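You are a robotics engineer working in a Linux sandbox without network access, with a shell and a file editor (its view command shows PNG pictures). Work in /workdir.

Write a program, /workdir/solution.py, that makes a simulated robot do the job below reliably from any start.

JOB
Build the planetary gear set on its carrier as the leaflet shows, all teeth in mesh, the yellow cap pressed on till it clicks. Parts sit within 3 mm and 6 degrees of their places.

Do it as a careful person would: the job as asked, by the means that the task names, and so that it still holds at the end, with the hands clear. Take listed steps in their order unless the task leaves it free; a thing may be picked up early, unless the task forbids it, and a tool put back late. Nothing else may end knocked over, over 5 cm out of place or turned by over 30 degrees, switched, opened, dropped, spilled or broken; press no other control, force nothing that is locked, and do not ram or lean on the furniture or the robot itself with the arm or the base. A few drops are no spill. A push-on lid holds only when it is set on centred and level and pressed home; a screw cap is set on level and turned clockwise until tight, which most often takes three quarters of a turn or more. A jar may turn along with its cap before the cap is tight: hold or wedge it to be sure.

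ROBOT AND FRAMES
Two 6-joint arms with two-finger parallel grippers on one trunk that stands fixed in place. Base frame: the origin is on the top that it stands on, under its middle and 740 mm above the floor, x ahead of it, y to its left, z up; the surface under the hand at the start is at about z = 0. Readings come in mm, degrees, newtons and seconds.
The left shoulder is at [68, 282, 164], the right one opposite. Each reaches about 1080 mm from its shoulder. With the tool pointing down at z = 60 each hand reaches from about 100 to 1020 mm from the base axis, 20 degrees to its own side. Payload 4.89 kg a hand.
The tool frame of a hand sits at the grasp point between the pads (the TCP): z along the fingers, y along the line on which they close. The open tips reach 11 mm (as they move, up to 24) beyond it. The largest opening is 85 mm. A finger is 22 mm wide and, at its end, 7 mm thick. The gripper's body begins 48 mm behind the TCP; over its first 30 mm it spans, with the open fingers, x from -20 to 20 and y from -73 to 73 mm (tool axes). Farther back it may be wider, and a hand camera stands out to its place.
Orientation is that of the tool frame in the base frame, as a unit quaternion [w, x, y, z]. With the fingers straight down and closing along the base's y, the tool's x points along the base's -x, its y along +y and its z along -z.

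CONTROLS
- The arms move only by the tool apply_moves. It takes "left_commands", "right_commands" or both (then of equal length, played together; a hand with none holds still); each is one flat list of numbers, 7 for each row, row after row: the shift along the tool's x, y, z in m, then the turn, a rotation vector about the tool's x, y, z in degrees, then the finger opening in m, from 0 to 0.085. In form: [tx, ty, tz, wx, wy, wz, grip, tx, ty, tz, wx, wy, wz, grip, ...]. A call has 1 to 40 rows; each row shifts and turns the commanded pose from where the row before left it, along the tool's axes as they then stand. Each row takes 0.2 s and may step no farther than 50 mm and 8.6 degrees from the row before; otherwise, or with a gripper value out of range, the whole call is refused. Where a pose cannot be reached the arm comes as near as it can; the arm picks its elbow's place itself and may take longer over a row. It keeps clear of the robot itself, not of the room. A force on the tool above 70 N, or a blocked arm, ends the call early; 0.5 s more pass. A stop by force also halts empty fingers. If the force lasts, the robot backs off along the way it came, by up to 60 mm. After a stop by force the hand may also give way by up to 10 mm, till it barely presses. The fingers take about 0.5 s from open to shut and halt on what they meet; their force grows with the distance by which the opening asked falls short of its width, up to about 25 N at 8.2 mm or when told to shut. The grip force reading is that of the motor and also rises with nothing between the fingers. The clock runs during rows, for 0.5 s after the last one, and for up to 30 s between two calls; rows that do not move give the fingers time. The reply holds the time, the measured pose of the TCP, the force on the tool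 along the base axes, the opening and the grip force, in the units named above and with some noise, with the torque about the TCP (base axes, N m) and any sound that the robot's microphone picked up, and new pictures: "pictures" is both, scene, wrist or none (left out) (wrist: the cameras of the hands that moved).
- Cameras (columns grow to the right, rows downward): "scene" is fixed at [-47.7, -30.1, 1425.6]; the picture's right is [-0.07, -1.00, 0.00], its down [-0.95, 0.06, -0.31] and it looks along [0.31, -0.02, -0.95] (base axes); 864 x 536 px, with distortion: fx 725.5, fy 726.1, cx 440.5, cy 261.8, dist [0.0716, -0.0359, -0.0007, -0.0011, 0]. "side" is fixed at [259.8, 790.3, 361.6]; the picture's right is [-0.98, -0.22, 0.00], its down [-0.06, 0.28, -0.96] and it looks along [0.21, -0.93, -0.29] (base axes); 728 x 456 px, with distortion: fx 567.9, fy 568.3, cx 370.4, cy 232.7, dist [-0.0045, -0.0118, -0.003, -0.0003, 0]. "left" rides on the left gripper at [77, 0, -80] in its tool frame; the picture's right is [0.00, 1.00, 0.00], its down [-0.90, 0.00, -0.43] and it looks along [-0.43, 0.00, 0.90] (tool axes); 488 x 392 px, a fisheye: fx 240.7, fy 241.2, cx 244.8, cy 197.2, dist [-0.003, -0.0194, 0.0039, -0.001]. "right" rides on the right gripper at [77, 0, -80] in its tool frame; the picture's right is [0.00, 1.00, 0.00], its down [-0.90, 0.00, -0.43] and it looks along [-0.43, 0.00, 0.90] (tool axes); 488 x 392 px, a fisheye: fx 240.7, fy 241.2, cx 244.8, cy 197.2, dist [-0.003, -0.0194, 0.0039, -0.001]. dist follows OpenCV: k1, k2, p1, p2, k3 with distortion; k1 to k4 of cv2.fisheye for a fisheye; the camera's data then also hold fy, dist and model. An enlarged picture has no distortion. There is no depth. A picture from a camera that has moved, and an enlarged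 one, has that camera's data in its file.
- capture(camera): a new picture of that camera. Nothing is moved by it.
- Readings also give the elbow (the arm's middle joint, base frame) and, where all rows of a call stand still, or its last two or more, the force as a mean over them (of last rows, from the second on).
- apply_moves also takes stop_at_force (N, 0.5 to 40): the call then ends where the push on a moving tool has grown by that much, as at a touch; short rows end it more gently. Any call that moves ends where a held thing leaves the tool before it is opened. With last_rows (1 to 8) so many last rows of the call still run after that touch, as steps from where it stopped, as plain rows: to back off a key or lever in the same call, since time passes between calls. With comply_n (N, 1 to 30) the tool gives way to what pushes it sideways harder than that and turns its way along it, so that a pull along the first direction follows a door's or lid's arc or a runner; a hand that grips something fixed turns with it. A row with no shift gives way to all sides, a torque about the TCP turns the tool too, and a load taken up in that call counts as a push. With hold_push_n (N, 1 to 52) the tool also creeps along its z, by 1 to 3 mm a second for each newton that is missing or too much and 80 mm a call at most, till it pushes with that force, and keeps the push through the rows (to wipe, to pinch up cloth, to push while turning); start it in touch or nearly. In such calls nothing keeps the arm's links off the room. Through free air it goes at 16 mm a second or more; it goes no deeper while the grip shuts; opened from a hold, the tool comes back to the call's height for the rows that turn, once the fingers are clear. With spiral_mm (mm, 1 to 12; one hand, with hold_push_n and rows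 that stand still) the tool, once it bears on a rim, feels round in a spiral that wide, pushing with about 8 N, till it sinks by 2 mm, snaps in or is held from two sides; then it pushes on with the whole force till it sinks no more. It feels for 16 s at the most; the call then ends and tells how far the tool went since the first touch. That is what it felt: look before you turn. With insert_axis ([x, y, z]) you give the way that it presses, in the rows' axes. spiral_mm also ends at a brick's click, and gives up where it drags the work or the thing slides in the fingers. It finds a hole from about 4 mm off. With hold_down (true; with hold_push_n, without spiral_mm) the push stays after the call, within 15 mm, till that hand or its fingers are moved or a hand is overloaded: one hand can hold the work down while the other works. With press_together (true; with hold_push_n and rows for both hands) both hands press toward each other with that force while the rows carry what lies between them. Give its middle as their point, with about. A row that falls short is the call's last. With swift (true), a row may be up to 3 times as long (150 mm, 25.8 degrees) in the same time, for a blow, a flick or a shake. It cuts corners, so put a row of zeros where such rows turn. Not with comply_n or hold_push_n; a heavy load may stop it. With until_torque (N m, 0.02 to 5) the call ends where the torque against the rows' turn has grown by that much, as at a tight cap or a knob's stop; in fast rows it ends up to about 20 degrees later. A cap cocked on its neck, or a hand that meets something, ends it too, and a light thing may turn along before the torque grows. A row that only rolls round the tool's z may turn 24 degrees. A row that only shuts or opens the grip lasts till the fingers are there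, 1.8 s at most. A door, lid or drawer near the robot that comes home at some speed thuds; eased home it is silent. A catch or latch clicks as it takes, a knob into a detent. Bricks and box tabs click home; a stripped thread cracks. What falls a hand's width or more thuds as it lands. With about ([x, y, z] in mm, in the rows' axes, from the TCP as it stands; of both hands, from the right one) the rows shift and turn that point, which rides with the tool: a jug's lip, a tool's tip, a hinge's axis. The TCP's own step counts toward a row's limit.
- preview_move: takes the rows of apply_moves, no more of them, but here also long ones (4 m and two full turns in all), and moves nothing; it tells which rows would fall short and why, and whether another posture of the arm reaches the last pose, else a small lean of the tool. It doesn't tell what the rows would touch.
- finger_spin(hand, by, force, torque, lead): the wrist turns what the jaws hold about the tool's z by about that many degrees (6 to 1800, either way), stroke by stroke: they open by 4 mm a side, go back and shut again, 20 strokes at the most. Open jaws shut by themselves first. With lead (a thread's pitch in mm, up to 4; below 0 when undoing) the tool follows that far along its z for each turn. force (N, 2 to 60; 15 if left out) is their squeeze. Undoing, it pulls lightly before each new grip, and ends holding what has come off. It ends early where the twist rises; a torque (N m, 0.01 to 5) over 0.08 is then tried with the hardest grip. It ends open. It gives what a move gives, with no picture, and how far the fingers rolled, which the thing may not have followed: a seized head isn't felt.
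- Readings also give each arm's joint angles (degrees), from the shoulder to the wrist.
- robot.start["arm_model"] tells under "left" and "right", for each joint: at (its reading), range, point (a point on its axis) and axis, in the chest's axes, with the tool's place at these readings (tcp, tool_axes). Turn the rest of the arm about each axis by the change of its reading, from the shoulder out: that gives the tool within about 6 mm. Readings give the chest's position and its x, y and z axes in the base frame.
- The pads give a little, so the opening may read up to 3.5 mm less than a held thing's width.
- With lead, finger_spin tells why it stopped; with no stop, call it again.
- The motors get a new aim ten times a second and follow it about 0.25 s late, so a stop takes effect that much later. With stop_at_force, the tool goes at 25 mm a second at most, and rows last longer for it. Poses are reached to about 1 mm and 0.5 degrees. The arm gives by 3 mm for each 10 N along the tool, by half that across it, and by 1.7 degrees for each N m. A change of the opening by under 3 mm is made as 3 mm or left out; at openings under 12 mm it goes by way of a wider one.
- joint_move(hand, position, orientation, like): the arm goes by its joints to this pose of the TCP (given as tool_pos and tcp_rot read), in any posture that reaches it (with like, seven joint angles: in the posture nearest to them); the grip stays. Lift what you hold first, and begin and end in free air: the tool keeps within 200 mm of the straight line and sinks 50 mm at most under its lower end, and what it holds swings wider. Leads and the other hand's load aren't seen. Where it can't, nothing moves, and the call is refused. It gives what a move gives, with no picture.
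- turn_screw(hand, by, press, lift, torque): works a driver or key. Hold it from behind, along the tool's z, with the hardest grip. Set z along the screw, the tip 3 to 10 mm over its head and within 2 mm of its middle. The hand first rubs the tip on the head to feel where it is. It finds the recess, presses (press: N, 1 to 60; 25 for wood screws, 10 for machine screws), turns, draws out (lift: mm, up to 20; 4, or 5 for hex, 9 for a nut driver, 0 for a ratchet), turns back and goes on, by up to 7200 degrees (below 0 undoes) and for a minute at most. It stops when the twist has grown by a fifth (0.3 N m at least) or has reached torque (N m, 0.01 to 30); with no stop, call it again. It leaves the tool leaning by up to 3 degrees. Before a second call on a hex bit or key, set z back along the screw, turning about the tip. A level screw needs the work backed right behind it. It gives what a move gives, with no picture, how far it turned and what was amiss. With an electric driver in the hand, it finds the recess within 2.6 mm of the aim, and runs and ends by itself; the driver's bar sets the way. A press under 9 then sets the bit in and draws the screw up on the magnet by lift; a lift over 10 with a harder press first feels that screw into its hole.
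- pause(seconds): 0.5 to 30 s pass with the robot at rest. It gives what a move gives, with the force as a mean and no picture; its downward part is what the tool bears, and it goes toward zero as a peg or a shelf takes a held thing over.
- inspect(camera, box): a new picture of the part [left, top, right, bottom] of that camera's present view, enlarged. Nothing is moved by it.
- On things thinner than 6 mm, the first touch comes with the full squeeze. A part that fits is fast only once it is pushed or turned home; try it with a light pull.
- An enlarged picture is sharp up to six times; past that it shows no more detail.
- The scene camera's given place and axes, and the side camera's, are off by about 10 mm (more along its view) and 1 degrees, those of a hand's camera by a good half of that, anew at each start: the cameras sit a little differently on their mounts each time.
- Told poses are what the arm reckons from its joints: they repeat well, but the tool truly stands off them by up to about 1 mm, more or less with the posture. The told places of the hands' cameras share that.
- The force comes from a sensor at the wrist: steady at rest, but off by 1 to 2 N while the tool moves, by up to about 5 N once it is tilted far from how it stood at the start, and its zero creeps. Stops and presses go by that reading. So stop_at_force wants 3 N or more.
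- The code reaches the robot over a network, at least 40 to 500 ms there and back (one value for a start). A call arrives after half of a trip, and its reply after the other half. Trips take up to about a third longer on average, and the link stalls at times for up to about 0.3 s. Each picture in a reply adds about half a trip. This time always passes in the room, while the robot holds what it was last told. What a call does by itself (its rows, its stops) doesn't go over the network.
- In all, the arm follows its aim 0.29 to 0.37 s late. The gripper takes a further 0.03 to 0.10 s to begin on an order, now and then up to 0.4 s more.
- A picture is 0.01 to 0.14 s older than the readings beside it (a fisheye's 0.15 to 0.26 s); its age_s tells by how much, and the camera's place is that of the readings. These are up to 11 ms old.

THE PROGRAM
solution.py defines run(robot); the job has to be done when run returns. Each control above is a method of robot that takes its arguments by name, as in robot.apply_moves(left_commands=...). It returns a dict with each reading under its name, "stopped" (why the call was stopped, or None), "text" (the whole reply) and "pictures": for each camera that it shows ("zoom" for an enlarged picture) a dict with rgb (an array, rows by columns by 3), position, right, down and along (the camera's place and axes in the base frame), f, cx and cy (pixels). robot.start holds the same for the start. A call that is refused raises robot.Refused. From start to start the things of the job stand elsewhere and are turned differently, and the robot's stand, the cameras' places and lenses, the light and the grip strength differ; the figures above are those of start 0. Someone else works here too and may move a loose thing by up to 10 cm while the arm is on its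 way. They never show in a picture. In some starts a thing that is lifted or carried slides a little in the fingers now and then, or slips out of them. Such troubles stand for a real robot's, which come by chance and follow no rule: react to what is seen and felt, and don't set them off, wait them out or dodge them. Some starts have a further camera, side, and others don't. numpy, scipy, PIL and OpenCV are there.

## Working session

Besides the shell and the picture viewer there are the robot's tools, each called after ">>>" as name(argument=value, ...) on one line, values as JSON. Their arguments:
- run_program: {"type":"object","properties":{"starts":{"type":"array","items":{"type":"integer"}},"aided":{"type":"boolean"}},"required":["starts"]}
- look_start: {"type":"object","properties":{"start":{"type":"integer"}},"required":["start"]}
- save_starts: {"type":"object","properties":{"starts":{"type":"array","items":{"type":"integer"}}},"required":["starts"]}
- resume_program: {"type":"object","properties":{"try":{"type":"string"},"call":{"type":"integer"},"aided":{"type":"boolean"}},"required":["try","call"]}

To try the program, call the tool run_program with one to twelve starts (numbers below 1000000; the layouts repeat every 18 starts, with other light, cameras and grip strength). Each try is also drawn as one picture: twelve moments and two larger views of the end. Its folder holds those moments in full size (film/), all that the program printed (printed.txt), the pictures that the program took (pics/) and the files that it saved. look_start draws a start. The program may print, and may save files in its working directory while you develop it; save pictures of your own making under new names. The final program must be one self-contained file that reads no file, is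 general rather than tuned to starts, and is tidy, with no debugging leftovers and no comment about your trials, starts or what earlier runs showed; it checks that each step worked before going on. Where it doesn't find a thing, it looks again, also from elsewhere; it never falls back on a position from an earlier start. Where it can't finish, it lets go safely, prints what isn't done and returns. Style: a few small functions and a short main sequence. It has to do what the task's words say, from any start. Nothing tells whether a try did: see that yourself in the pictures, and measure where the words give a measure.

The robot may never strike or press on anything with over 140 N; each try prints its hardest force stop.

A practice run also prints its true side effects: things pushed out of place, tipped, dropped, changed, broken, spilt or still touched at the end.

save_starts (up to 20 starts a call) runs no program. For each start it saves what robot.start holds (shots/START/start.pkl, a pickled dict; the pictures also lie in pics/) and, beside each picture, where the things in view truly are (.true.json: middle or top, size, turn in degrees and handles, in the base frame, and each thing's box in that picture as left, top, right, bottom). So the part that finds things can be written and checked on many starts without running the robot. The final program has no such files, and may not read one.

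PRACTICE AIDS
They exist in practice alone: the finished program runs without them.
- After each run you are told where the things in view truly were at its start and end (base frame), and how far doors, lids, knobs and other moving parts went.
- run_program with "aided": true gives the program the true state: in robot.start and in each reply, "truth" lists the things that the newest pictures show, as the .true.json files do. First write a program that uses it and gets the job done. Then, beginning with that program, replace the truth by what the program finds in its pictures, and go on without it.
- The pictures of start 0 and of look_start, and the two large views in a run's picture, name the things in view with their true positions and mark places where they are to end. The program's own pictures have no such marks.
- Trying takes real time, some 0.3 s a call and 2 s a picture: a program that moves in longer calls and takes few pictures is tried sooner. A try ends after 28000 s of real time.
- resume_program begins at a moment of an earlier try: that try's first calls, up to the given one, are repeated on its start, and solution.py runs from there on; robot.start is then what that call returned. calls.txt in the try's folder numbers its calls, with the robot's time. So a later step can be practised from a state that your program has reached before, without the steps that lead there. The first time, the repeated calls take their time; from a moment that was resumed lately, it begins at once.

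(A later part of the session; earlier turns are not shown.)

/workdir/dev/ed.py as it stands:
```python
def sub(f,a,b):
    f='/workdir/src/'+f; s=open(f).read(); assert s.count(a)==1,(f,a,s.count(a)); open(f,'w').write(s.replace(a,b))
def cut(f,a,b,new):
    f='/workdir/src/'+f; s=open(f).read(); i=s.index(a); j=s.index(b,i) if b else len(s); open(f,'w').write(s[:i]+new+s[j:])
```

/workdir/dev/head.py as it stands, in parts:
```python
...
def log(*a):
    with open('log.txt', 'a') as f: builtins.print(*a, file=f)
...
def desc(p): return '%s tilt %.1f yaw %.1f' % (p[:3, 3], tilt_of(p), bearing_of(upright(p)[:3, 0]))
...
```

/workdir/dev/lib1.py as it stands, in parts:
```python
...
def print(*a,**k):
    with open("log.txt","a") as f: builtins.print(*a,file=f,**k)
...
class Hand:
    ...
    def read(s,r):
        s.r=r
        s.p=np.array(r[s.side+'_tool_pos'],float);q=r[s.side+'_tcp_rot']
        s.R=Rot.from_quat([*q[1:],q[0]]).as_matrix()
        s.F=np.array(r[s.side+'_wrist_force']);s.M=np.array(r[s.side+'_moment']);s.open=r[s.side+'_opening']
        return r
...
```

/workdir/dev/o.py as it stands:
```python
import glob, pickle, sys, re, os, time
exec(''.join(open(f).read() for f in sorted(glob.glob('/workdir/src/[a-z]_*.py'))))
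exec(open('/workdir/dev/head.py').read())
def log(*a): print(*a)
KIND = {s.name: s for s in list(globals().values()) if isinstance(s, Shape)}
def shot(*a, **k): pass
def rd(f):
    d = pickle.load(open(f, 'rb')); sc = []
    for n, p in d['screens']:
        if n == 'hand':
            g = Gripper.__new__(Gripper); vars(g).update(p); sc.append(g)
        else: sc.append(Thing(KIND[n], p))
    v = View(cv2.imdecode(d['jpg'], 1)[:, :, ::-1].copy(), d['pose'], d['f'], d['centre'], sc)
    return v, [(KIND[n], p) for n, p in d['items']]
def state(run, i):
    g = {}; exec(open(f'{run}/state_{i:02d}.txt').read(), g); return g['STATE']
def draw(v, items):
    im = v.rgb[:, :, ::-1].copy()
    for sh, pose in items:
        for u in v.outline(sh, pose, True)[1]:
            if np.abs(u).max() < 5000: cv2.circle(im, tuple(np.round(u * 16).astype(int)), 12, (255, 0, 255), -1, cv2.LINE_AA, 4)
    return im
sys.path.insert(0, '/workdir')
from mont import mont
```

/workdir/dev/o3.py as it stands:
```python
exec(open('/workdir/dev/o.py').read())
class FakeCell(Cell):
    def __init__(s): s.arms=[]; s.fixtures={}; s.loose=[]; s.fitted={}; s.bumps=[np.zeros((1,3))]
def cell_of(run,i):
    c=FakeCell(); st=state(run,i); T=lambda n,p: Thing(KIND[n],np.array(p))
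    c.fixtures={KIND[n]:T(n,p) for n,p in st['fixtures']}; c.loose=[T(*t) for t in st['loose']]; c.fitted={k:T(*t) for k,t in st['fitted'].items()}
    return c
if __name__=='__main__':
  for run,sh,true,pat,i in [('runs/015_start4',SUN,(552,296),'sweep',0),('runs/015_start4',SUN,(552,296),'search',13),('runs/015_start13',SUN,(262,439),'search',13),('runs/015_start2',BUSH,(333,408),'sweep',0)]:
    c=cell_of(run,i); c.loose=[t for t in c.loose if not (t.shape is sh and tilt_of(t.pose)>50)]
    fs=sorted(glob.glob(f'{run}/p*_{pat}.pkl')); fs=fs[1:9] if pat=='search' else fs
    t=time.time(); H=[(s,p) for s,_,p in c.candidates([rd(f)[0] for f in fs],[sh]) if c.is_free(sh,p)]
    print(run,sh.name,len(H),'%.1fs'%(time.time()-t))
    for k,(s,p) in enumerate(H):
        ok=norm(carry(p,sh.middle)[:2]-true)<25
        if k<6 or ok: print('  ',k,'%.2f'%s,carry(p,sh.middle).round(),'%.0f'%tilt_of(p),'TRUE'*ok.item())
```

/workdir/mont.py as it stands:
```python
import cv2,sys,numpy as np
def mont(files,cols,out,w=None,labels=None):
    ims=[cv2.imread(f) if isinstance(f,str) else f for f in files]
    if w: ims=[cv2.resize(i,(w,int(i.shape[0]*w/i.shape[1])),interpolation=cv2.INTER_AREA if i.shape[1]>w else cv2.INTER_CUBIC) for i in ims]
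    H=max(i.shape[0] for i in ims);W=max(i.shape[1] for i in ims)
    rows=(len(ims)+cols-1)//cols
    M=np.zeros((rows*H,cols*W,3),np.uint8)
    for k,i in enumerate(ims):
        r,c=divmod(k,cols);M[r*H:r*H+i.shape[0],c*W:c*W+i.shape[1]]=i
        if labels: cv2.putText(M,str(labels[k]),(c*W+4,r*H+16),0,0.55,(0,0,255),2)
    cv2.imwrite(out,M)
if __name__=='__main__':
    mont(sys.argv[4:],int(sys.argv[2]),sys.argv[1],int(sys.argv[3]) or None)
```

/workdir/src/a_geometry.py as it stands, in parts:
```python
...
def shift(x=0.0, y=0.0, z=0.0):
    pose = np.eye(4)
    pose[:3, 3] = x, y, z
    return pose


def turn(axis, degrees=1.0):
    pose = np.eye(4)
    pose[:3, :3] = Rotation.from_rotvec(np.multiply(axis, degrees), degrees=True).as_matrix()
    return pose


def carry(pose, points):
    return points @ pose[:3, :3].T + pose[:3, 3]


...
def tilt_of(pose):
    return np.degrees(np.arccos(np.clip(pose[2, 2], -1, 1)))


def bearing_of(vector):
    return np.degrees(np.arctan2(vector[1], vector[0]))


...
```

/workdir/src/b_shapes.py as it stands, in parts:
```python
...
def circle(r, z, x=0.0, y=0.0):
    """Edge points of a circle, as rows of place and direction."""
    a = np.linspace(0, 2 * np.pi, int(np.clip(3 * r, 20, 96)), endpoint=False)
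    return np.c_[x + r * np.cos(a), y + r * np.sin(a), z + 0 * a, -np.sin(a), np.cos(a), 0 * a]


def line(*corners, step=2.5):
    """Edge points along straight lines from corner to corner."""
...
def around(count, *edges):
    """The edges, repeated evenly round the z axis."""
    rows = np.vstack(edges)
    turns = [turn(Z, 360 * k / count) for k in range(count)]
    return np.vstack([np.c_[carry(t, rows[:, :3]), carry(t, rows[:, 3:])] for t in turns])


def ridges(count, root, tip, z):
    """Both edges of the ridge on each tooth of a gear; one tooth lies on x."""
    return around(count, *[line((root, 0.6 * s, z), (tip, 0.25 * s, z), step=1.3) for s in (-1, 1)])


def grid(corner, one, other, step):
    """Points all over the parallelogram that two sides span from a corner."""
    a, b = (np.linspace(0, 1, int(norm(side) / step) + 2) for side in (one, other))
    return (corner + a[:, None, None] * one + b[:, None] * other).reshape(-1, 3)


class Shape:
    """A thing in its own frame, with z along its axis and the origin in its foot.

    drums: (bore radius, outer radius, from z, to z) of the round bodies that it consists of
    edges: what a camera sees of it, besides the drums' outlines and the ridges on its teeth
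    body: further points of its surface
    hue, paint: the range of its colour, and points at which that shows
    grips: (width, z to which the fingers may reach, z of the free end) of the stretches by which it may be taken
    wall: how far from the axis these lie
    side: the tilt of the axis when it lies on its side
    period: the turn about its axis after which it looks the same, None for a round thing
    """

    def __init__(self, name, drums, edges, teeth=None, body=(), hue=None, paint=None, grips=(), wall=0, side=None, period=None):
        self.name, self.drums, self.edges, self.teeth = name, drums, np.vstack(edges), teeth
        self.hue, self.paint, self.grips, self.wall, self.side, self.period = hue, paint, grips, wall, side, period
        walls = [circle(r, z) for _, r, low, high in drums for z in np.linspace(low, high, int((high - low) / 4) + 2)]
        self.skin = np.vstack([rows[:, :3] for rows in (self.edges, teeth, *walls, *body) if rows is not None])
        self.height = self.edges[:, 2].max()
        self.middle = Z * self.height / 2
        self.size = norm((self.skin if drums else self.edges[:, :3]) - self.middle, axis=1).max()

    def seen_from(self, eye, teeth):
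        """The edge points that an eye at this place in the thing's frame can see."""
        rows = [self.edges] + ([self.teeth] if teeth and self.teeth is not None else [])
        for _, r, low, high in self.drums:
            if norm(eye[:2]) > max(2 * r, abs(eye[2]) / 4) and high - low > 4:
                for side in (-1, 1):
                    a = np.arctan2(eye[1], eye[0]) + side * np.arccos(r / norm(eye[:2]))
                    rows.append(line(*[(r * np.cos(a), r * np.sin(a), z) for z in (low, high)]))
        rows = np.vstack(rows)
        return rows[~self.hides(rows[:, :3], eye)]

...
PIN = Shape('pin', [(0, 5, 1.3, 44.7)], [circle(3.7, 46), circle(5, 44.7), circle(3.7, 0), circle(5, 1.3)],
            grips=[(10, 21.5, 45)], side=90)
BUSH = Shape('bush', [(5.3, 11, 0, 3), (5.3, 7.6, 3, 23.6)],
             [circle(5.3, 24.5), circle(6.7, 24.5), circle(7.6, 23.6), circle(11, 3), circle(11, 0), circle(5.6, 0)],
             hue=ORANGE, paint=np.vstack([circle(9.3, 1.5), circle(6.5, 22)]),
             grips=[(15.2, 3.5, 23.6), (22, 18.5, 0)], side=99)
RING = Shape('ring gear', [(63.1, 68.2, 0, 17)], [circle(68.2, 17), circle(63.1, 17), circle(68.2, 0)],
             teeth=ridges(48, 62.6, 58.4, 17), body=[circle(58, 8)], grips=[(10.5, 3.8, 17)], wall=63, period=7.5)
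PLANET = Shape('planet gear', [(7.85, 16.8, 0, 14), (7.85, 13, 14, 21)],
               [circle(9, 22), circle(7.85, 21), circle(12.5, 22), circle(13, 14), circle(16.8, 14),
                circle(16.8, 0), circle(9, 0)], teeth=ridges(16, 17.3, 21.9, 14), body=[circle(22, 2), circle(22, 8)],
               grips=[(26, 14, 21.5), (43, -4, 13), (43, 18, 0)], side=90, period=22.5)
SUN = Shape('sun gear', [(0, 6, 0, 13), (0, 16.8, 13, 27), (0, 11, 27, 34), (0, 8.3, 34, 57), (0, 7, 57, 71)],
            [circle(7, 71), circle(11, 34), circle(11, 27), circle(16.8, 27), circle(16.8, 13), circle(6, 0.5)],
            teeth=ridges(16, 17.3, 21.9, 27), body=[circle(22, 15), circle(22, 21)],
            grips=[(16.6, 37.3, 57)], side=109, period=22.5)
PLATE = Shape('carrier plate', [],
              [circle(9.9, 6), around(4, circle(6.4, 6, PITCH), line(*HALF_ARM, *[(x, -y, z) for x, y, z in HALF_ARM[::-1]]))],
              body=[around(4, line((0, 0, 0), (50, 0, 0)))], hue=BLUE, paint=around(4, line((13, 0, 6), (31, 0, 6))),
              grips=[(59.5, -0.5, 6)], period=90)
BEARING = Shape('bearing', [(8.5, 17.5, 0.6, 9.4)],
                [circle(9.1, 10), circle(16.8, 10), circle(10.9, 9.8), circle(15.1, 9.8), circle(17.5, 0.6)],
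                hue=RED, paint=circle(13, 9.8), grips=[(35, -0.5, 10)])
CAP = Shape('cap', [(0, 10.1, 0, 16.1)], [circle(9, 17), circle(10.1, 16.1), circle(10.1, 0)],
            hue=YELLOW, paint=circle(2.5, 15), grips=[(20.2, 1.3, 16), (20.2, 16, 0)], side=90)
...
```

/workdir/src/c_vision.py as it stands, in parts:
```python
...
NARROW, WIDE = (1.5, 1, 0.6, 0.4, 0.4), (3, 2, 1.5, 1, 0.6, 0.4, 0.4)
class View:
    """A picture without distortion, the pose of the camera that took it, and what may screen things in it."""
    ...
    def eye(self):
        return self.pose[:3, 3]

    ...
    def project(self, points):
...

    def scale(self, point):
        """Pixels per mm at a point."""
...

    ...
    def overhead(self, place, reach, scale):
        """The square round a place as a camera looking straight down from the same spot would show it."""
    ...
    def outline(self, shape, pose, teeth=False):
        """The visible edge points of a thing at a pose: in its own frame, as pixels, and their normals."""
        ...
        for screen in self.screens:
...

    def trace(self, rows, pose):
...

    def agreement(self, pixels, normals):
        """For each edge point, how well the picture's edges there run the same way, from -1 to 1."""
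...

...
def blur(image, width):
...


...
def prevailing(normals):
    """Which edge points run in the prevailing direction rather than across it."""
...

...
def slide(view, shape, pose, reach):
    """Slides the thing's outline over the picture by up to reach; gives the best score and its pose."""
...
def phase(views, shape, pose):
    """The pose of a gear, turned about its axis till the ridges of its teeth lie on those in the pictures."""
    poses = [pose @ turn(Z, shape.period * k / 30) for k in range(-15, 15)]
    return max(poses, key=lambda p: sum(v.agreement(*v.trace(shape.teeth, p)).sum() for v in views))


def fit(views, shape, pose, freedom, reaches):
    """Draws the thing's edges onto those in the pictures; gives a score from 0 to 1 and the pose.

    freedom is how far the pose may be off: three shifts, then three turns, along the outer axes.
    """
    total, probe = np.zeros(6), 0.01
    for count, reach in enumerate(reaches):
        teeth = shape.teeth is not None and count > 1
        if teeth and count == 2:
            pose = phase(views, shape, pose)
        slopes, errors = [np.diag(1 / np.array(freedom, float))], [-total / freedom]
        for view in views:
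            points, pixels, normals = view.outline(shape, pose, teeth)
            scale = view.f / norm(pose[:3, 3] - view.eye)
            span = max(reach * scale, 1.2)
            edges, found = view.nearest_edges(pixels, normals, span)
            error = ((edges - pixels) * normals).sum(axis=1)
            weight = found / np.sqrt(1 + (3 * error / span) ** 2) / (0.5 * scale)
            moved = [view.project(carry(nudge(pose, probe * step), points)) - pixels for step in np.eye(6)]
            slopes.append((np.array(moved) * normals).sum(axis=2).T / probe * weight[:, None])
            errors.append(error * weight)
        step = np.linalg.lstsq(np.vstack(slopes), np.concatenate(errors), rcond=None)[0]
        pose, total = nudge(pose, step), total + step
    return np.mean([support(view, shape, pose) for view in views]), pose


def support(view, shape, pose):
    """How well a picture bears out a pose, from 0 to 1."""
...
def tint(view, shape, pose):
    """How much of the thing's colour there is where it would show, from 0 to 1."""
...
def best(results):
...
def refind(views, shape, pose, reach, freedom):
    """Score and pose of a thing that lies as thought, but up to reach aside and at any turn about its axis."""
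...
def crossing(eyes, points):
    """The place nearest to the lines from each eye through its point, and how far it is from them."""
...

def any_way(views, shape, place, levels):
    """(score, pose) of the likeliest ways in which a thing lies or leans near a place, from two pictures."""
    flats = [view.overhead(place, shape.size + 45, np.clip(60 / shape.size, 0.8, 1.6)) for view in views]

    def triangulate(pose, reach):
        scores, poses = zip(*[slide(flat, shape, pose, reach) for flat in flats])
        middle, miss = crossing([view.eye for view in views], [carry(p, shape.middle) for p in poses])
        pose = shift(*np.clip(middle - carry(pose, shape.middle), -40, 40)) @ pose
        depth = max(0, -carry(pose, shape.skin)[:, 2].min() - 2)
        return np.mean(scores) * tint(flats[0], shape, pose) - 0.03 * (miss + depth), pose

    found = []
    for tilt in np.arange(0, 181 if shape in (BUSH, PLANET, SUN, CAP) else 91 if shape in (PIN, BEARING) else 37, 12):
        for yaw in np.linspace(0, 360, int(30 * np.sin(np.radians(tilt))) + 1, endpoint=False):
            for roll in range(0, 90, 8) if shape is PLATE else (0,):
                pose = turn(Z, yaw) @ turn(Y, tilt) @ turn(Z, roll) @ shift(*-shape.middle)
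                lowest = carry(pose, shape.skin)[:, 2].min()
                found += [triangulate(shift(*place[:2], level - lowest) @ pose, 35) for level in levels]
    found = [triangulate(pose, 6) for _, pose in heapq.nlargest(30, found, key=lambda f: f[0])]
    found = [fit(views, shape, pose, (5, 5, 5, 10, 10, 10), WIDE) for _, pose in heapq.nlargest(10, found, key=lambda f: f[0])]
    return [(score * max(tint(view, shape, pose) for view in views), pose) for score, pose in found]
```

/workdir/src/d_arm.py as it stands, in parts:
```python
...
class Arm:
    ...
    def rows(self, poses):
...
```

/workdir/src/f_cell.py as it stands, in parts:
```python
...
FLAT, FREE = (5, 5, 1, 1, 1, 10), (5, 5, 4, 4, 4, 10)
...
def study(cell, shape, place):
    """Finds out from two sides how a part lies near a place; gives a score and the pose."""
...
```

View /workdir/v/a.png

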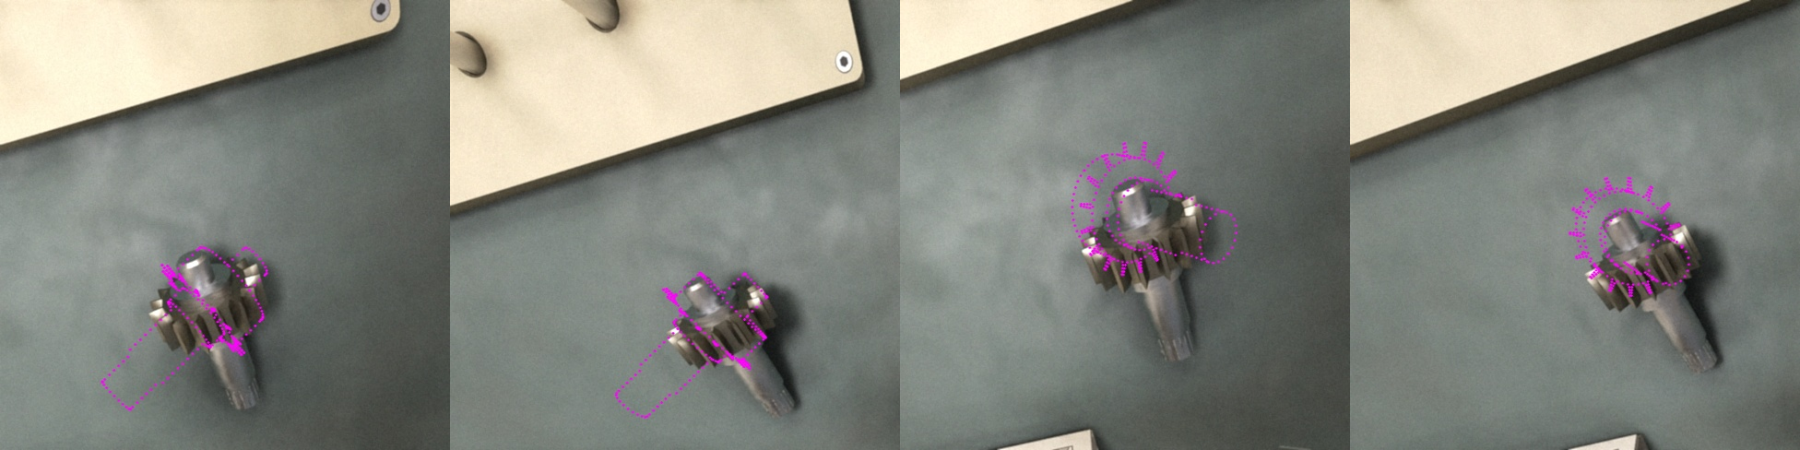

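```bash
cd /workdir && cat > /tmp/t.py <<'EOF'
exec(open('/workdir/dev/o.py').read())
V=[rd(f'runs/016_start4/p0{k}_study.pkl')[0] for k in (19,20,21,22)]
mid=np.array([552,296,18.])
P=[shift(*mid)@turn(Z,y)@turn(Y,109)@shift(*-SUN.middle) for y in range(0,360,5)]
R=sorted([(sum(slide(v.overhead(mid,70,1.2),SUN,p,4)[0] for v in V)/4,k*5) for k,p in enumerate(P)])[::-1][:4]; print(R)
r=[fit(V,SUN,P[k//5],(3,3,3,8,8,8),WIDE) for _,k in R[:3]]+[fit(V,SUN,P[8],(3,3,3,8,8,8),WIDE)]
for s,p in r: print(s,desc(p),bearing_of(p[:3,2]),carry(p,SUN.middle))
p=r[0][1]
ims=[]
for v in (V[1],V[2]):
    c=v.project(mid).astype(int); h=int(42*v.scale(mid))
    for im in (v.rgb[:,:,::-1],draw(v,[(SUN,p)])):
        ims.append(cv2.resize(cv2.getRectSubPix(im,(2*h,2*h),tuple(map(float,c))),(480,480),interpolation=cv2.INTER_CUBIC))
cv2.imwrite('v/a.png',np.hstack(ims))
EOF
python3 /tmp/t.py
```

```text
[(0.09789054561406374, 0), (0.08970889635384083, 5), (0.08688073046505451, 135), (0.08391278143972158, 120)]
0.15744436 [517.53 294.36  28.68] tilt 109.8 yaw 10.9 3.1985814459445407 [550.88 296.22  16.64]
0.19939378 [517.4  293.82  29.38] tilt 109.1 yaw 16.7 5.565096976700986 [550.78 297.07  17.76]
-0.016610907 [575.8  272.18  29.3 ] tilt 110.5 yaw 137.4 135.2883454197601 [552.17 295.58  16.87]
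-0.032070827 [526.2  274.58  29.9 ] tilt 110.0 yaw 44.1 39.19829971609047 [552.05 295.65  17.74]
```

View /workdir/v/a.png

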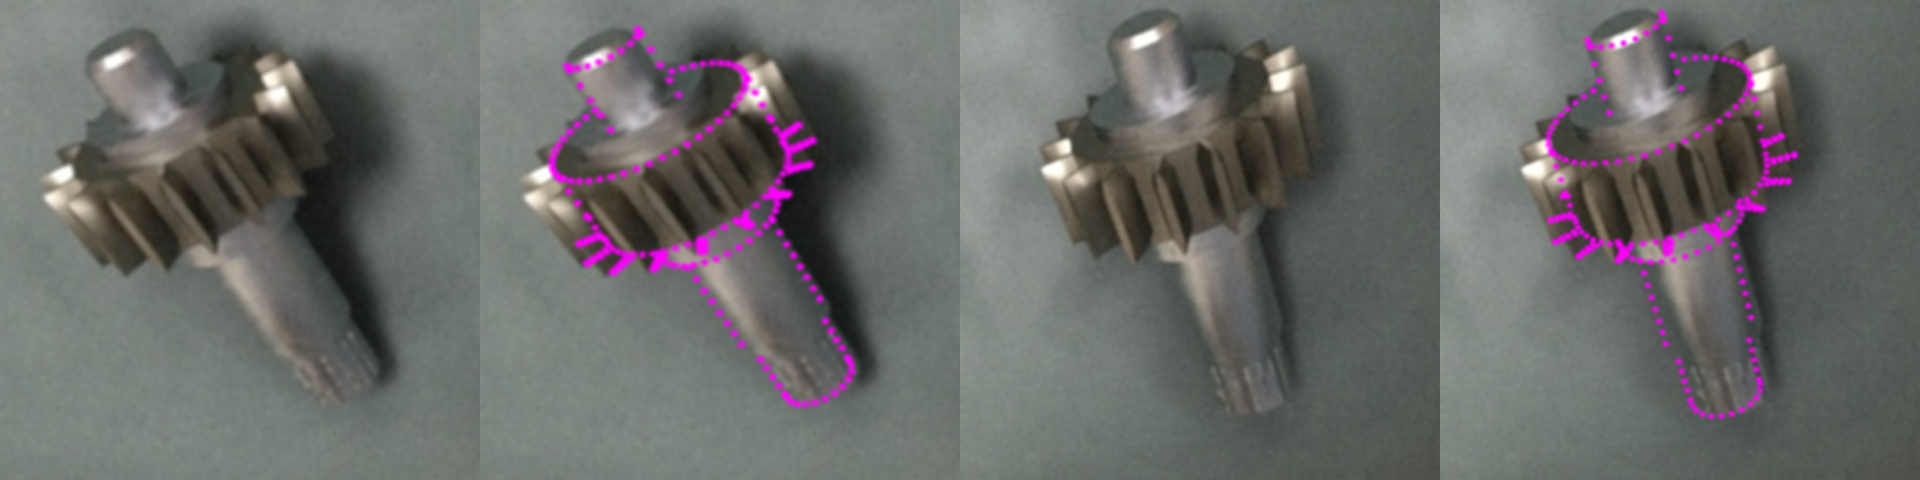

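```bash
cd /workdir && cat > /tmp/e3.py <<'EOF'
exec(open('/workdir/dev/ed.py').read())
f='b_shapes.py'
cut(f,'def ridges(','def grid(','''def toothing(count, root, tip, low, high):
    """What shows of a gear's teeth: their ends from below, their tips from the side, their ridges from above."""
    ends = [((root, 1.8, low), (tip, 0.7, low)), ((tip, 0.6, low + 2), (tip, 0.6, high - 2)), ((root, 0.6, high), (tip, 0.25, high))]
    return [around(count, *[line(*np.array(pair) * (1, s, 1), step=1.3) for s in (-1, 1)]) for pair in ends]


''')
sub(f,"besides the drums' outlines and the ridges on its teeth","besides the drums' outlines and its teeth")
sub(f,"for rows in (self.edges, teeth, *walls, *body) if rows is not None])","for rows in (self.edges, *teeth, *walls, *body)])")
sub(f,"edges, teeth=None,","edges, teeth=(),")
sub(f,'''    def seen_from(self''','''    def teeth_from(self, eye):
        return self.teeth[np.digitize((eye[2] - self.teeth[1][:, 2].mean()) / (norm(eye[:2]) + 1e-9), (-0.75, 0.75))]

    def seen_from(self''')
sub(f,"([self.teeth] if teeth and self.teeth is not None else [])","([self.teeth_from(eye)] if teeth and self.teeth else [])")
sub(f,"ridges(48, 62.6, 58.4, 17)","toothing(48, 62.6, 58.4, 0, 17)")
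sub(f,"ridges(16, 17.3, 21.9, 14), body=[circle(22, 2), circle(22, 8)]","toothing(16, 17.3, 21.9, 0, 14)")
sub(f,"ridges(16, 17.3, 21.9, 27), body=[circle(22, 15), circle(22, 21)]","toothing(16, 17.3, 21.9, 13, 27)")
sub(f,", body=[circle(58, 8)]","")
sub(f,"[(0, 6, 0, 13), (0, 16.8, 13, 27)","[(0, 6, 0, 10), (0, 11, 10, 13), (0, 16.8, 13, 27)")
sub(f,"circle(16.8, 13), circle(6, 0.5)]","circle(16.8, 13), circle(11, 10), circle(6, 0.5)]")
f='c_vision.py'
sub(f,"""turned about its axis till the ridges of its teeth lie""","""turned about its axis till its teeth lie""")
sub(f,"""    return max(poses, key=lambda p: sum(v.agreement(*v.trace(shape.teeth, p)).sum() for v in views))""","""    pairs = [(view, shape.teeth_from(carry(inv(pose), view.eye))) for view in views]
    return max(poses, key=lambda p: sum(view.agreement(*view.trace(teeth, p)).sum() for view, teeth in pairs))""")
sub(f,"teeth = shape.teeth is not None and count > 1","teeth = bool(shape.teeth) and count > 1")
EOF
python3 /tmp/e3.py; cat > /tmp/t.py <<'EOF'
exec(open('/workdir/dev/o.py').read())
def tone(self):
    t=15.8*np.sqrt(self.rgb+4.0).astype(np.float32); g=t.mean(2,keepdims=True)
    return blur(t,0.8)+K*blur(t-g,S)
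mid=np.array([552,296,18.])
for K,S in ((0,1),(2,1.2),(4,1.5)):
  View.tone=cached_property(tone); View.tone.__set_name__(View,'tone')
  for a,b,pl in ((19,20,(526,305,12)),(21,22,(545,286,12))):
    V=[rd(f'runs/016_start4/p0{k}_study.pkl')[0] for k in (a,b)]
    P=shift(*mid)@turn(Z,3)@turn(Y,109)@shift(*-SUN.middle)
    s,p=fit(V,SUN,P,(3,3,3,8,8,8),WIDE); t=time.time()
    print(K,'true %.2f'%s,'%.0f %.0f'%(tilt_of(p),bearing_of(p[:3,2])),carry(p,SUN.middle),'slide',['%.2f'%slide(v.overhead(mid,70,1.2),SUN,P,5)[0] for v in V])
    for s,p in sorted(any_way(V,SUN,np.array(pl,float),[0]),key=lambda f:-f[0])[:3]: print('    %.2f'%s,'%.0f %.0f'%(tilt_of(p),bearing_of(p[:3,2])),carry(p,SUN.middle),'%.0fs'%(time.time()-t))
EOF
python3 /tmp/t.py
```

```text
0 true 0.27 110 5 [550.64 297.48  18.37] slide ['0.18', '0.20']
    0.13 37 60 [528.69 298.08  29.9 ] 5s
    0.12 108 -11 [550.06 284.98  21.64] 5s
    0.12 96 0 [555.92 287.24  20.4 ] 5s
0 true 0.28 110 4 [550.58 296.37  18.03] slide ['0.20', '0.21']
    0.12 109 12 [549.52 306.19  31.5 ] 5s
    0.12 106 -11 [550.71 283.93  27.14] 5s
    0.10 71 175 [520.3  301.01  27.01] 5s
2 true 0.29 110 5 [550.62 297.45  18.48] slide ['0.22', '0.22']
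    0.13 108 -11 [550.13 284.99  21.63] 4s
    0.12 96 1 [555.78 287.18  20.21] 4s
    0.12 37 59 [528.61 298.12  29.89] 4s
2 true 0.30 110 5 [550.63 296.69  18.03] slide ['0.23', '0.23']
    0.13 107 -11 [550.61 283.43  25.83] 5s
    0.10 47 14 [543.88 297.94  32.47] 5s
    0.08 120 -28 [545.54 296.12  29.48] 5s
4 true 0.31 110 5 [550.6  297.44  18.54] slide ['0.25', '0.25']
    0.19 107 1 [551.56 294.9   20.42] 5s
    0.12 95 1 [555.38 287.39  24.76] 5s
    0.12 72 -175 [519.83 300.23  30.69] 5s
4 true 0.33 110 5 [550.62 296.68  17.99] slide ['0.25', '0.25']
    0.13 107 -11 [550.49 283.51  25.83] 5s
    0.11 71 174 [519.88 300.68  27.28] 5s
    0.09 47 15 [543.87 297.99  32.42] 5s
```

```bash
cd /workdir && cat > /tmp/t.py <<'EOF'
exec(open('/workdir/dev/o.py').read())
mid=np.array([552,296,18.]); rows=[]
for f,m in (('runs/016_start4/p020_study.pkl',mid),(sorted(glob.glob('runs/016_start15/p*study.pkl'))[0],np.array([489,371,9.]))):
    v=rd(f)[0]; fl=v.overhead(m,70,1.2)
    t=fl.tone; g=t.mean(2,keepdims=True); c=blur(t-g,1); c=c-np.median(c.reshape(-1,3),0)
    ims=[fl.rgb[:,:,::-1],np.clip(norm(c,axis=2)*30,0,255),np.clip(128+(g[...,0]-np.median(g))*4,0,255),norm(fl.flow,axis=2)*255]
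    dx, dy = (cv2.Scharr(t+3*blur(t-g,1), -1, k, 1 - k, scale=1 / 32) for k in (1, 0))
    T = blur(np.dstack([(dx * dx - dy * dy).sum(2), (2 * dx * dy).sum(2), (dx * dx + dy * dy).sum(2)]), 0.7)
    ims.append(norm(T[..., :2] / (T[..., 2:] + 15),axis=2)*255)
    rows.append(np.hstack([cv2.resize(np.uint8(i if i.ndim==3 else np.dstack([i]*3)),(340,340)) for i in ims]))
cv2.imwrite('v/a.png',np.vstack(rows))
EOF
python3 /tmp/t.py
```

```text
(no output)
```

View /workdir/v/a.png

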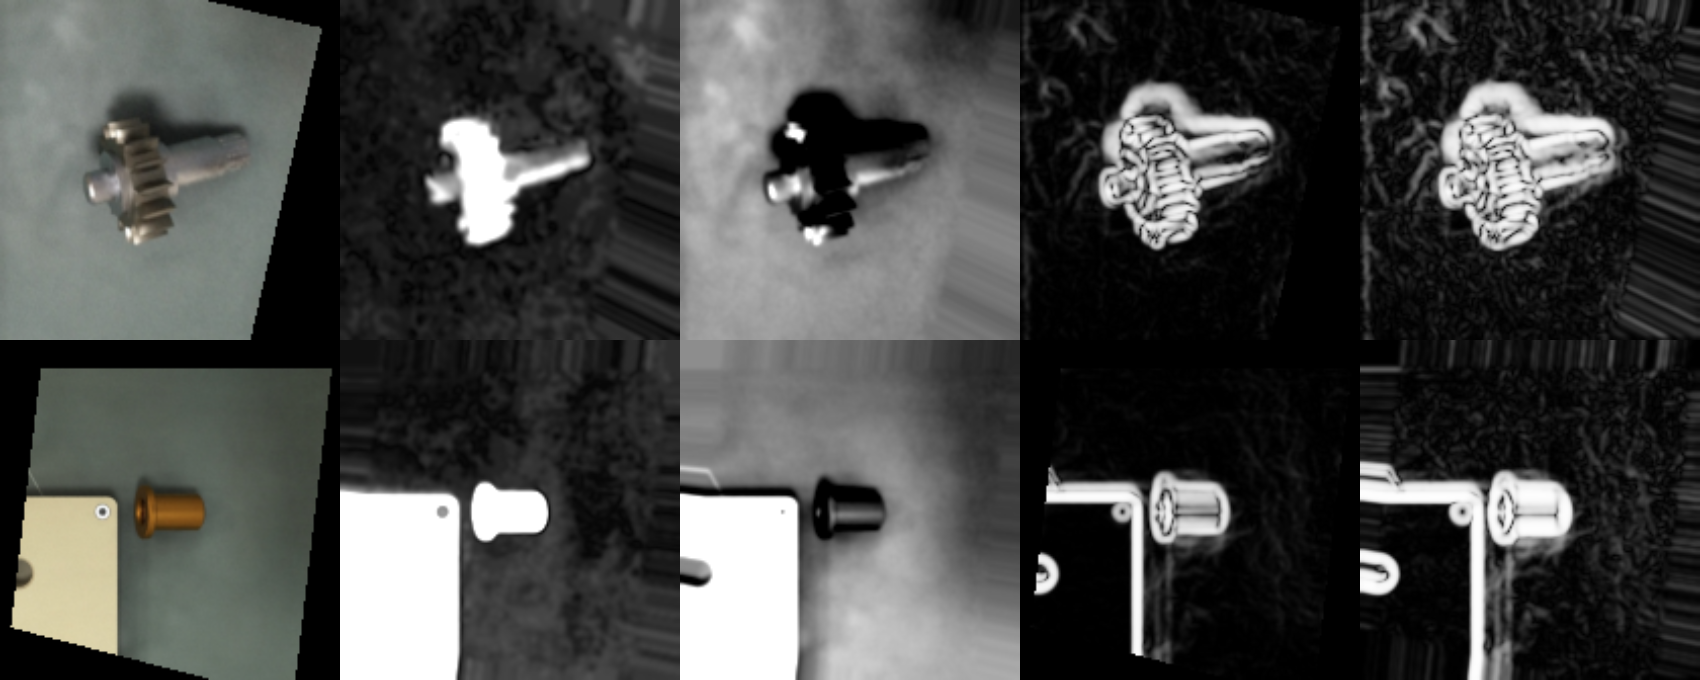

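```bash
cd /workdir && cat > /tmp/t.py <<'EOF'
exec(open('/workdir/dev/o.py').read())
mid=np.array([552,296,18.]); ims=[]
V=[rd(f'runs/016_start4/p0{k}_study.pkl')[0] for k in (19,20,21,22)]
s,P=fit(V,SUN,shift(*mid)@turn(Z,3)@turn(Y,109)@shift(*-SUN.middle),(3,3,3,8,8,8),WIDE)
for v in V[:3]:
    c=v.project(mid); h=42*v.scale(mid); k=310/h
    im=cv2.warpAffine(v.rgb[:,:,::-1],np.c_[k*np.eye(2),310-k*c],(620,620),flags=cv2.INTER_CUBIC)
    _,px,n=v.outline(SUN,P,True); a=v.agreement(px,n)
    for u,x in zip(px,a): cv2.circle(im,tuple(np.round(310+k*(u-c)).astype(int)),2,(0,255*x,0) if x>0 else (0,0,-255*x),-1)
    ims.append(im); al=prevailing(n); print(al.sum(),a[al].mean(),(~al).sum(),a[~al].mean(),v.scale(mid))
cv2.imwrite('v/a.png',np.hstack(ims))
EOF
python3 /tmp/t.py
```

```text
281 0.3413071101709351 87 0.17957565646286383 2.6418625568893157
273 0.4188362007693356 94 0.22684886247560135 2.3464478029413716
279 0.3583954417812477 94 0.222114997945575 2.7895139782332574
```

View /workdir/v/a.png

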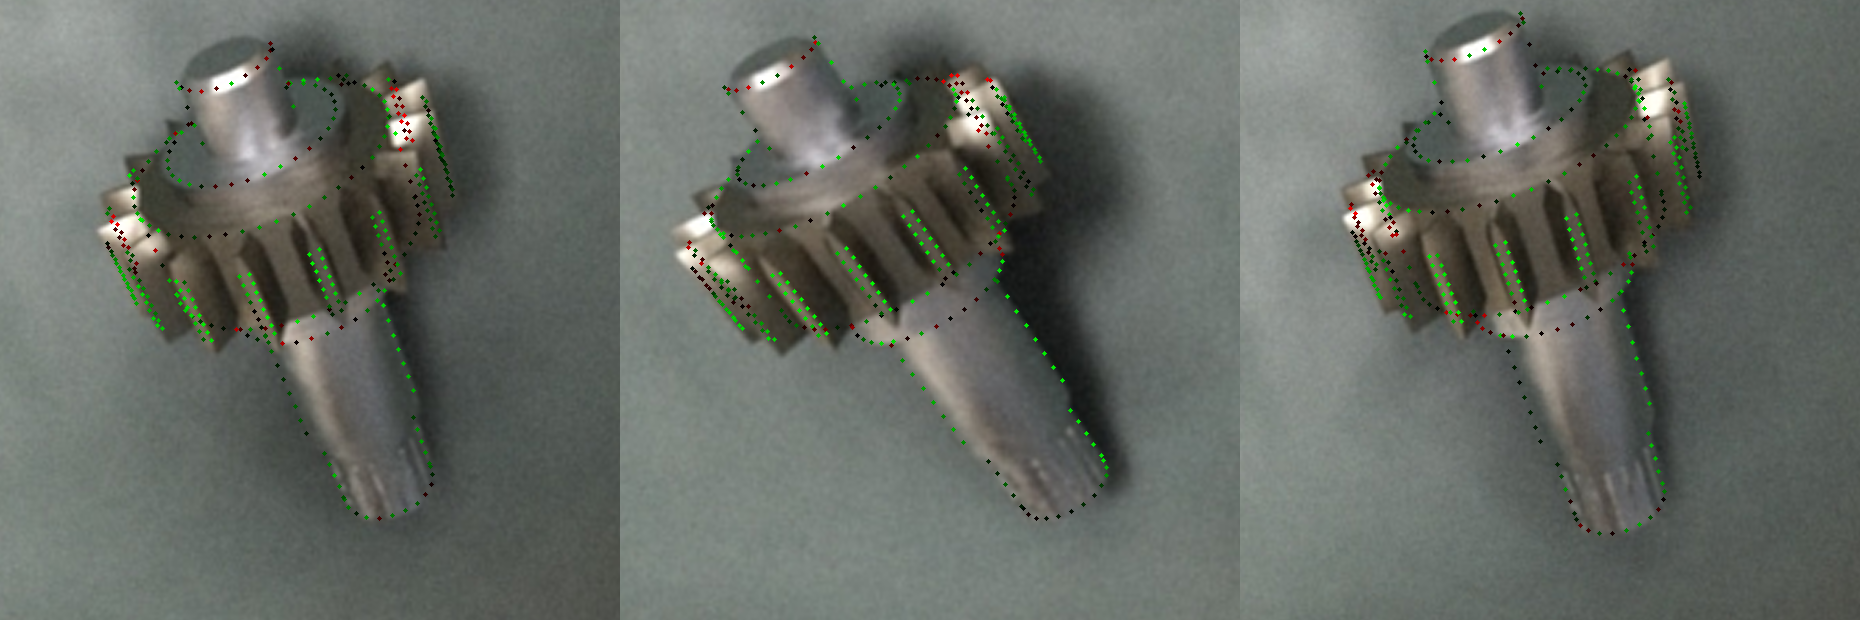

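```bash
cd /workdir && cat > /tmp/e3.py <<'EOF'
exec(open('/workdir/dev/ed.py').read())
f='b_shapes.py'
sub(f,"[(0, 6, 0, 10), (0, 11, 10, 13), (0, 16.8, 13, 27)","[(0, 6, 1, 10), (0, 11.4, 10, 13), (0, 16.8, 13, 27)")
sub(f,"circle(11, 10), circle(6, 0.5)]","circle(11.4, 10), circle(5.2, 0)]")
sub(f,"((tip, 0.6, low + 2), (tip, 0.6, high - 2))","((tip, 0.6, low + 1), (tip, 0.6, high - 1))")
sub(f,"* (1, s, 1), step=1.3) for s in (-1, 1)]) for pair in ends]","* (1, s, 1), step=step) for s in (-1, 1)])\n            for pair, step in zip(ends, (1.3, 3, 1.3))]")
f='c_vision.py'
cut(f,'def any_way(','','''def any_way(views, shape, place, levels):
    """(score, pose) of the likeliest ways in which a thing lies or leans near a place, from two pictures."""
    def narrow(poses, scale, reach, count):
        flats, found = [view.overhead(place, shape.size + 50, np.clip(scale / shape.size, 0.5, 1.8)) for view in views], []
        for pose in poses:
            scores, slid = zip(*[slide(flat, shape, pose, reach) for flat in flats])
            middle, miss = crossing([view.eye for view in views], [carry(p, shape.middle) for p in slid])
            pose = shift(*np.clip(middle - carry(pose, shape.middle), -40, 40)) @ pose
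            depth = max(0, -carry(pose, shape.skin)[:, 2].min() - 5)
            found.append((np.mean(scores) * tint(flats[0], shape, pose) - 0.02 * miss - 0.005 * depth, pose))
        return [pose for _, pose in heapq.nlargest(count, found, key=lambda f: f[0])]

    poses = []
    for tilt in np.arange(0, 181 if shape in (BUSH, PLANET, SUN, CAP) else 91 if shape in (PIN, BEARING) else 37, 12):
        for yaw in np.linspace(0, 360, int(30 * np.sin(np.radians(tilt))) + 1, endpoint=False):
            for roll in range(0, 90, 8) if shape is PLATE else (0,):
                pose = turn(Z, yaw) @ turn(Y, tilt) @ turn(Z, roll) @ shift(*-shape.middle)
                poses += [shift(*place[:2], level - carry(pose, shape.skin)[:, 2].min()) @ pose for level in levels]
    swings = [shift(*shape.middle) @ turn((x, y, 0)) @ shift(*-shape.middle) for x in (-4, 0, 4) for y in (-4, 0, 4)]
    poses = narrow([pose @ swing for pose in narrow(poses, 28, 35, 20) for swing in swings], 60, 6, 10)
    found = [fit(views, shape, pose, (5, 5, 5, 10, 10, 10), WIDE) for pose in poses]
    return [(score * max(tint(view, shape, pose) for view in views), pose) for score, pose in found]
''')
EOF
python3 /tmp/e3.py; cat > dev/o6.py <<'EOF'
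exec(open('/workdir/dev/o3.py').read().split("if __name__")[0])
def studies(run):
    L=open(run+'/log.txt').read().split('\n')
    for i,l in enumerate(L):
        m=re.match(r'study (.*?) \[(.*?)\] (\S+)',l)
        if m and 'shot' in L[i+1]:
            fs=[run+'/'+L[i+k].split()[1]+'.pkl' for k in (1,2)]
            yield KIND[m[1]],np.array(m[2].split(),float),float(m[3]),fs
def variant(K,C,B):
    def flow(self):
        t=self.tone; t=t+K*blur(t-t.mean(2,keepdims=True),1)
        dx, dy = (cv2.Scharr(t, -1, k, 1 - k, scale=1 / 32) for k in (1, 0))
        T = blur(np.dstack([(dx * dx - dy * dy).sum(2), (2 * dx * dy).sum(2), (dx * dx + dy * dy).sum(2)]), B)
        return T[..., :2] / (T[..., 2:] + C)
    View.flow=cached_property(flow); View.flow.__set_name__(View,'flow')
EOF
cat > /tmp/t.py <<'EOF'
exec(open('/workdir/dev/o6.py').read())
S=list(studies('runs/016_start4'))[:10]+list(studies('runs/016_start15'))[:1]+list(studies('runs/016_start16'))
for par in eval(sys.argv[1]):
    variant(*par); out=[]; t=time.time()
    for sh,pl,s0,fs in S:
        s,p=best(any_way([rd(f)[0] for f in fs],sh,pl,[0]))
        out.append('%s%.2f(%d,%d,z%d)'%('*' if norm(pl[:2]-(545,296))<35 or sh is not SUN else '',s,tilt_of(p),bearing_of(p[:3,2]),carry(p,sh.middle)[2]))
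    print(par,' '.join(out),'%.0fs'%(time.time()-t),flush=True)
EOF
(python3 /tmp/t.py "[(0,39,.7),(3,39,.7),(3,15,.7)]" >/tmp/a.txt & python3 /tmp/t.py "[(0,12,.7),(3,15,1.0),(2,8,1.0)]" > /tmp/b.txt; wait); cat /tmp/a.txt /tmp/b.txt
```

```text
(0, 39, 0.7) 0.06(17,-139,z43) *0.27(112,5,z16) *0.14(101,11,z28) 0.08(9,80,z75) 0.14(72,-89,z16) 0.07(17,-140,z46) *0.29(110,5,z17) *0.11(102,8,z19) 0.13(20,-155,z22) 0.00(159,122,z71) *0.59(98,0,z9) *0.69(0,-32,z8) *0.87(24,-179,z11) 44s
(3, 39, 0.7) 0.09(112,-122,z12) *0.34(109,5,z18) *0.36(109,5,z17) 0.09(82,11,z27) 0.15(72,-89,z18) 0.09(111,-122,z14) *0.35(109,5,z18) *0.35(109,5,z17) 0.14(22,-153,z21) 0.01(95,88,z59) *0.72(98,0,z9) *0.69(0,-29,z8) *0.88(25,-179,z11) 45s
(3, 15, 0.7) 0.08(12,132,z92) *0.39(109,5,z18) *0.42(109,5,z17) 0.10(7,-10,z62) 0.17(72,-90,z18) 0.08(20,28,z75) *0.39(109,5,z18) *0.41(109,5,z17) 0.15(23,-151,z22) 0.01(60,-41,z84) *0.75(98,0,z9) *0.70(0,-128,z7) *0.90(25,-179,z11) 43s
(0, 12, 0.7) 0.08(12,142,z91) *0.29(112,6,z14) *0.13(107,8,z29) 0.17(64,31,z8) 0.16(72,-90,z18) 0.12(54,-42,z12) *0.29(112,5,z16) *0.11(74,-170,z32) 0.16(19,-169,z22) 0.02(28,118,z78) *0.67(98,0,z9) *0.70(0,-101,z8) *0.90(25,-179,z11) 44s
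(3, 15, 1.0) 0.07(56,-37,z17) *0.38(109,5,z17) *0.41(109,5,z17) 0.10(88,163,z4) 0.17(72,-89,z18) 0.11(45,-23,z9) *0.31(112,5,z15) *0.40(109,5,z17) 0.15(23,-149,z20) 0.01(132,-9,z73) *0.75(98,0,z9) *0.69(0,-72,z7) *0.90(24,-179,z11) 45s
(2, 8, 1.0) 0.08(14,104,z90) *0.33(112,5,z15) *0.32(112,4,z13) 0.18(54,39,z8) 0.15(101,92,z31) 0.09(34,-25,z26) *0.30(113,5,z16) *0.27(115,9,z15) 0.16(22,-148,z20) 0.02(27,154,z69) *0.75(98,0,z9) *0.69(0,-77,z7) *0.91(25,-179,z11) 42s
```

```bash
cd /workdir && cat > /tmp/t2.py <<'EOF'
exec(open('/workdir/dev/o6.py').read())
import collections
names={'pin':PIN,'bush':BUSH,'ring_gear':RING,'planet_gear':PLANET,'sun_gear':SUN,'carrier_plate':PLATE,'bearing':BEARING,'cap':CAP,'held':None,'seat':None}
F=[(n,f) for n in names for f in sorted(glob.glob(f'runs/01[56]_*/p*_{n}.pkl'))[::3 if n in('pin','bush','held','seat') else 1]]
for par in ((0,39,.7),(4,22,.7)):
    variant(*par); R=collections.defaultdict(list); W=collections.defaultdict(list)
    for n,f in F:
        v,it=rd(f); sh,p=it[0]; k=(n if names[n] is None else 'seen',sh.name[:9])
        R[k].append(support(v,sh,p))
        if k[0]=='seen': W[k].append(refind([v],sh,shift(0,sh.size+18)@p,8,FLAT)[0])
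    print(par)
    for k in sorted(R): print('  ',k,len(R[k]),np.percentile(R[k],[0,10,50]),np.percentile(W[k],[50,90,100]) if W[k] else '')
EOF
(python3 /tmp/t.py "[(5,22,.7),(4,22,.7),(7,30,.7)]" >/tmp/a.txt & python3 /tmp/t2.py > /tmp/b.txt; wait); cat /tmp/a.txt; paste <(sed -n 1,25p /tmp/b.txt | cut -c1-70) <(sed -n '26,$p' /tmp/b.txt | sed 's/.*) [0-9]* //')
```

```text
(5, 22, 0.7) 0.10(43,-20,z12) *0.39(109,5,z18) *0.42(109,5,z17) 0.09(7,-9,z63) 0.17(72,-90,z18) 0.11(111,-122,z14) *0.25(114,5,z15) *0.41(109,5,z17) 0.15(22,-147,z20) 0.01(132,-9,z72) *0.75(98,0,z9) *0.70(0,-128,z7) *0.89(24,-179,z11) 43s
(4, 22, 0.7) 0.08(33,-27,z23) *0.38(109,5,z18) *0.41(109,5,z17) 0.10(6,-8,z62) 0.17(72,-90,z18) 0.12(49,-40,z9) *0.39(109,5,z18) *0.40(109,5,z17) 0.15(22,-148,z21) 0.01(62,-65,z59) *0.75(98,0,z9) *0.70(0,-128,z7) *0.89(24,-179,z11) 44s
(7, 30, 0.7) 0.09(35,-27,z23) *0.39(109,5,z17) *0.42(109,5,z17) 0.09(7,-8,z65) 0.15(72,-91,z18) 0.11(110,-122,z13) *0.39(109,5,z18) *0.40(109,5,z16) 0.15(19,-154,z27) 0.02(43,124,z73) *0.75(98,0,z9) *0.69(0,-150,z7) *0.89(25,-179,z11) 46s
(0, 39, 0.7)	[0.48 0.5  0.6 ] 
   ('held', 'bearing') 2 [0.44 0.45 0.53] 	[0.64 0.77 0.82] 
   ('held', 'bush') 11 [0.54 0.66 0.79] 	[0.66 0.69 0.76] 
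   ('held', 'cap') 4 [0.6  0.64 0.73] 	[0.53 0.55 0.6 ] 
   ('held', 'pin') 9 [0.46 0.48 0.55] 	[0.47 0.47 0.5 ] 
   ('held', 'planet ge') 8 [0.42 0.43 0.45] 	[0.48 0.48 0.48] 
   ('held', 'ring gear') 2 [0.44 0.45 0.46] 	[0.49 0.51 0.55] 
   ('held', 'sun gear') 5 [0.45 0.48 0.51] 	[0.83 0.84 0.85] 
   ('seat', 'bearing') 4 [0.61 0.63 0.7 ] 	[0.76 0.79 0.81] 
   ('seat', 'bush') 20 [0.59 0.6  0.67] 	[0.89 0.89 0.89] 
   ('seat', 'cap') 2 [0.69 0.69 0.71] 	[0.88 0.88 0.88] 
   ('seat', 'carrier p') 2 [0.69 0.69 0.72] 	[0.51 0.53 0.62] 
   ('seat', 'pin') 22 [0.39 0.44 0.52] 	[0.48 0.57 0.65] 
   ('seat', 'planet ge') 17 [0.43 0.53 0.61] 	[0.77 0.77 0.77] 
   ('seat', 'ring gear') 3 [0.75 0.76 0.77] 	[0.66 0.66 0.66] 
   ('seat', 'sun gear') 2 [0.62 0.63 0.64] 	[0.5  0.63 0.84] [0. 0. 0.]
   ('seen', 'bearing') 9 [0.36 0.44 0.74] [0. 0. 0.]	[0.01 0.84 0.93] [0.   0.   0.01]
   ('seen', 'bush') 23 [0.   0.7  0.85] [0.   0.   0.01]	[0.9  0.9  0.94] [0. 0. 0.]
   ('seen', 'cap') 8 [0.74 0.77 0.82] [0. 0. 0.]	[0.86 0.86 0.89] [0.01 0.01 0.02]
   ('seen', 'carrier p') 8 [0.68 0.68 0.75] [0.01 0.01 0.01]	[0.67 0.7  0.81] [0.11 0.33 0.35]
   ('seen', 'pin') 22 [0.58 0.61 0.72] [0.09 0.28 0.31]	[0.66 0.68 0.81] [0.02 0.04 0.08]
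   ('seen', 'planet ge') 48 [0.62 0.64 0.79] [0.02 0.03 0.1 ]	[0.58 0.64 0.7 ] [0.02 0.04 0.04]
   ('seen', 'ring gear') 16 [0.54 0.62 0.69] [0.01 0.03 0.04]	[-0.02 -0.    0.7 ] [0.01 0.02 0.03]
   ('seen', 'sun gear') 10 [-0.01 -0.    0.67] [0.   0.01 0.03]	
(4, 22, 0.7)	
```

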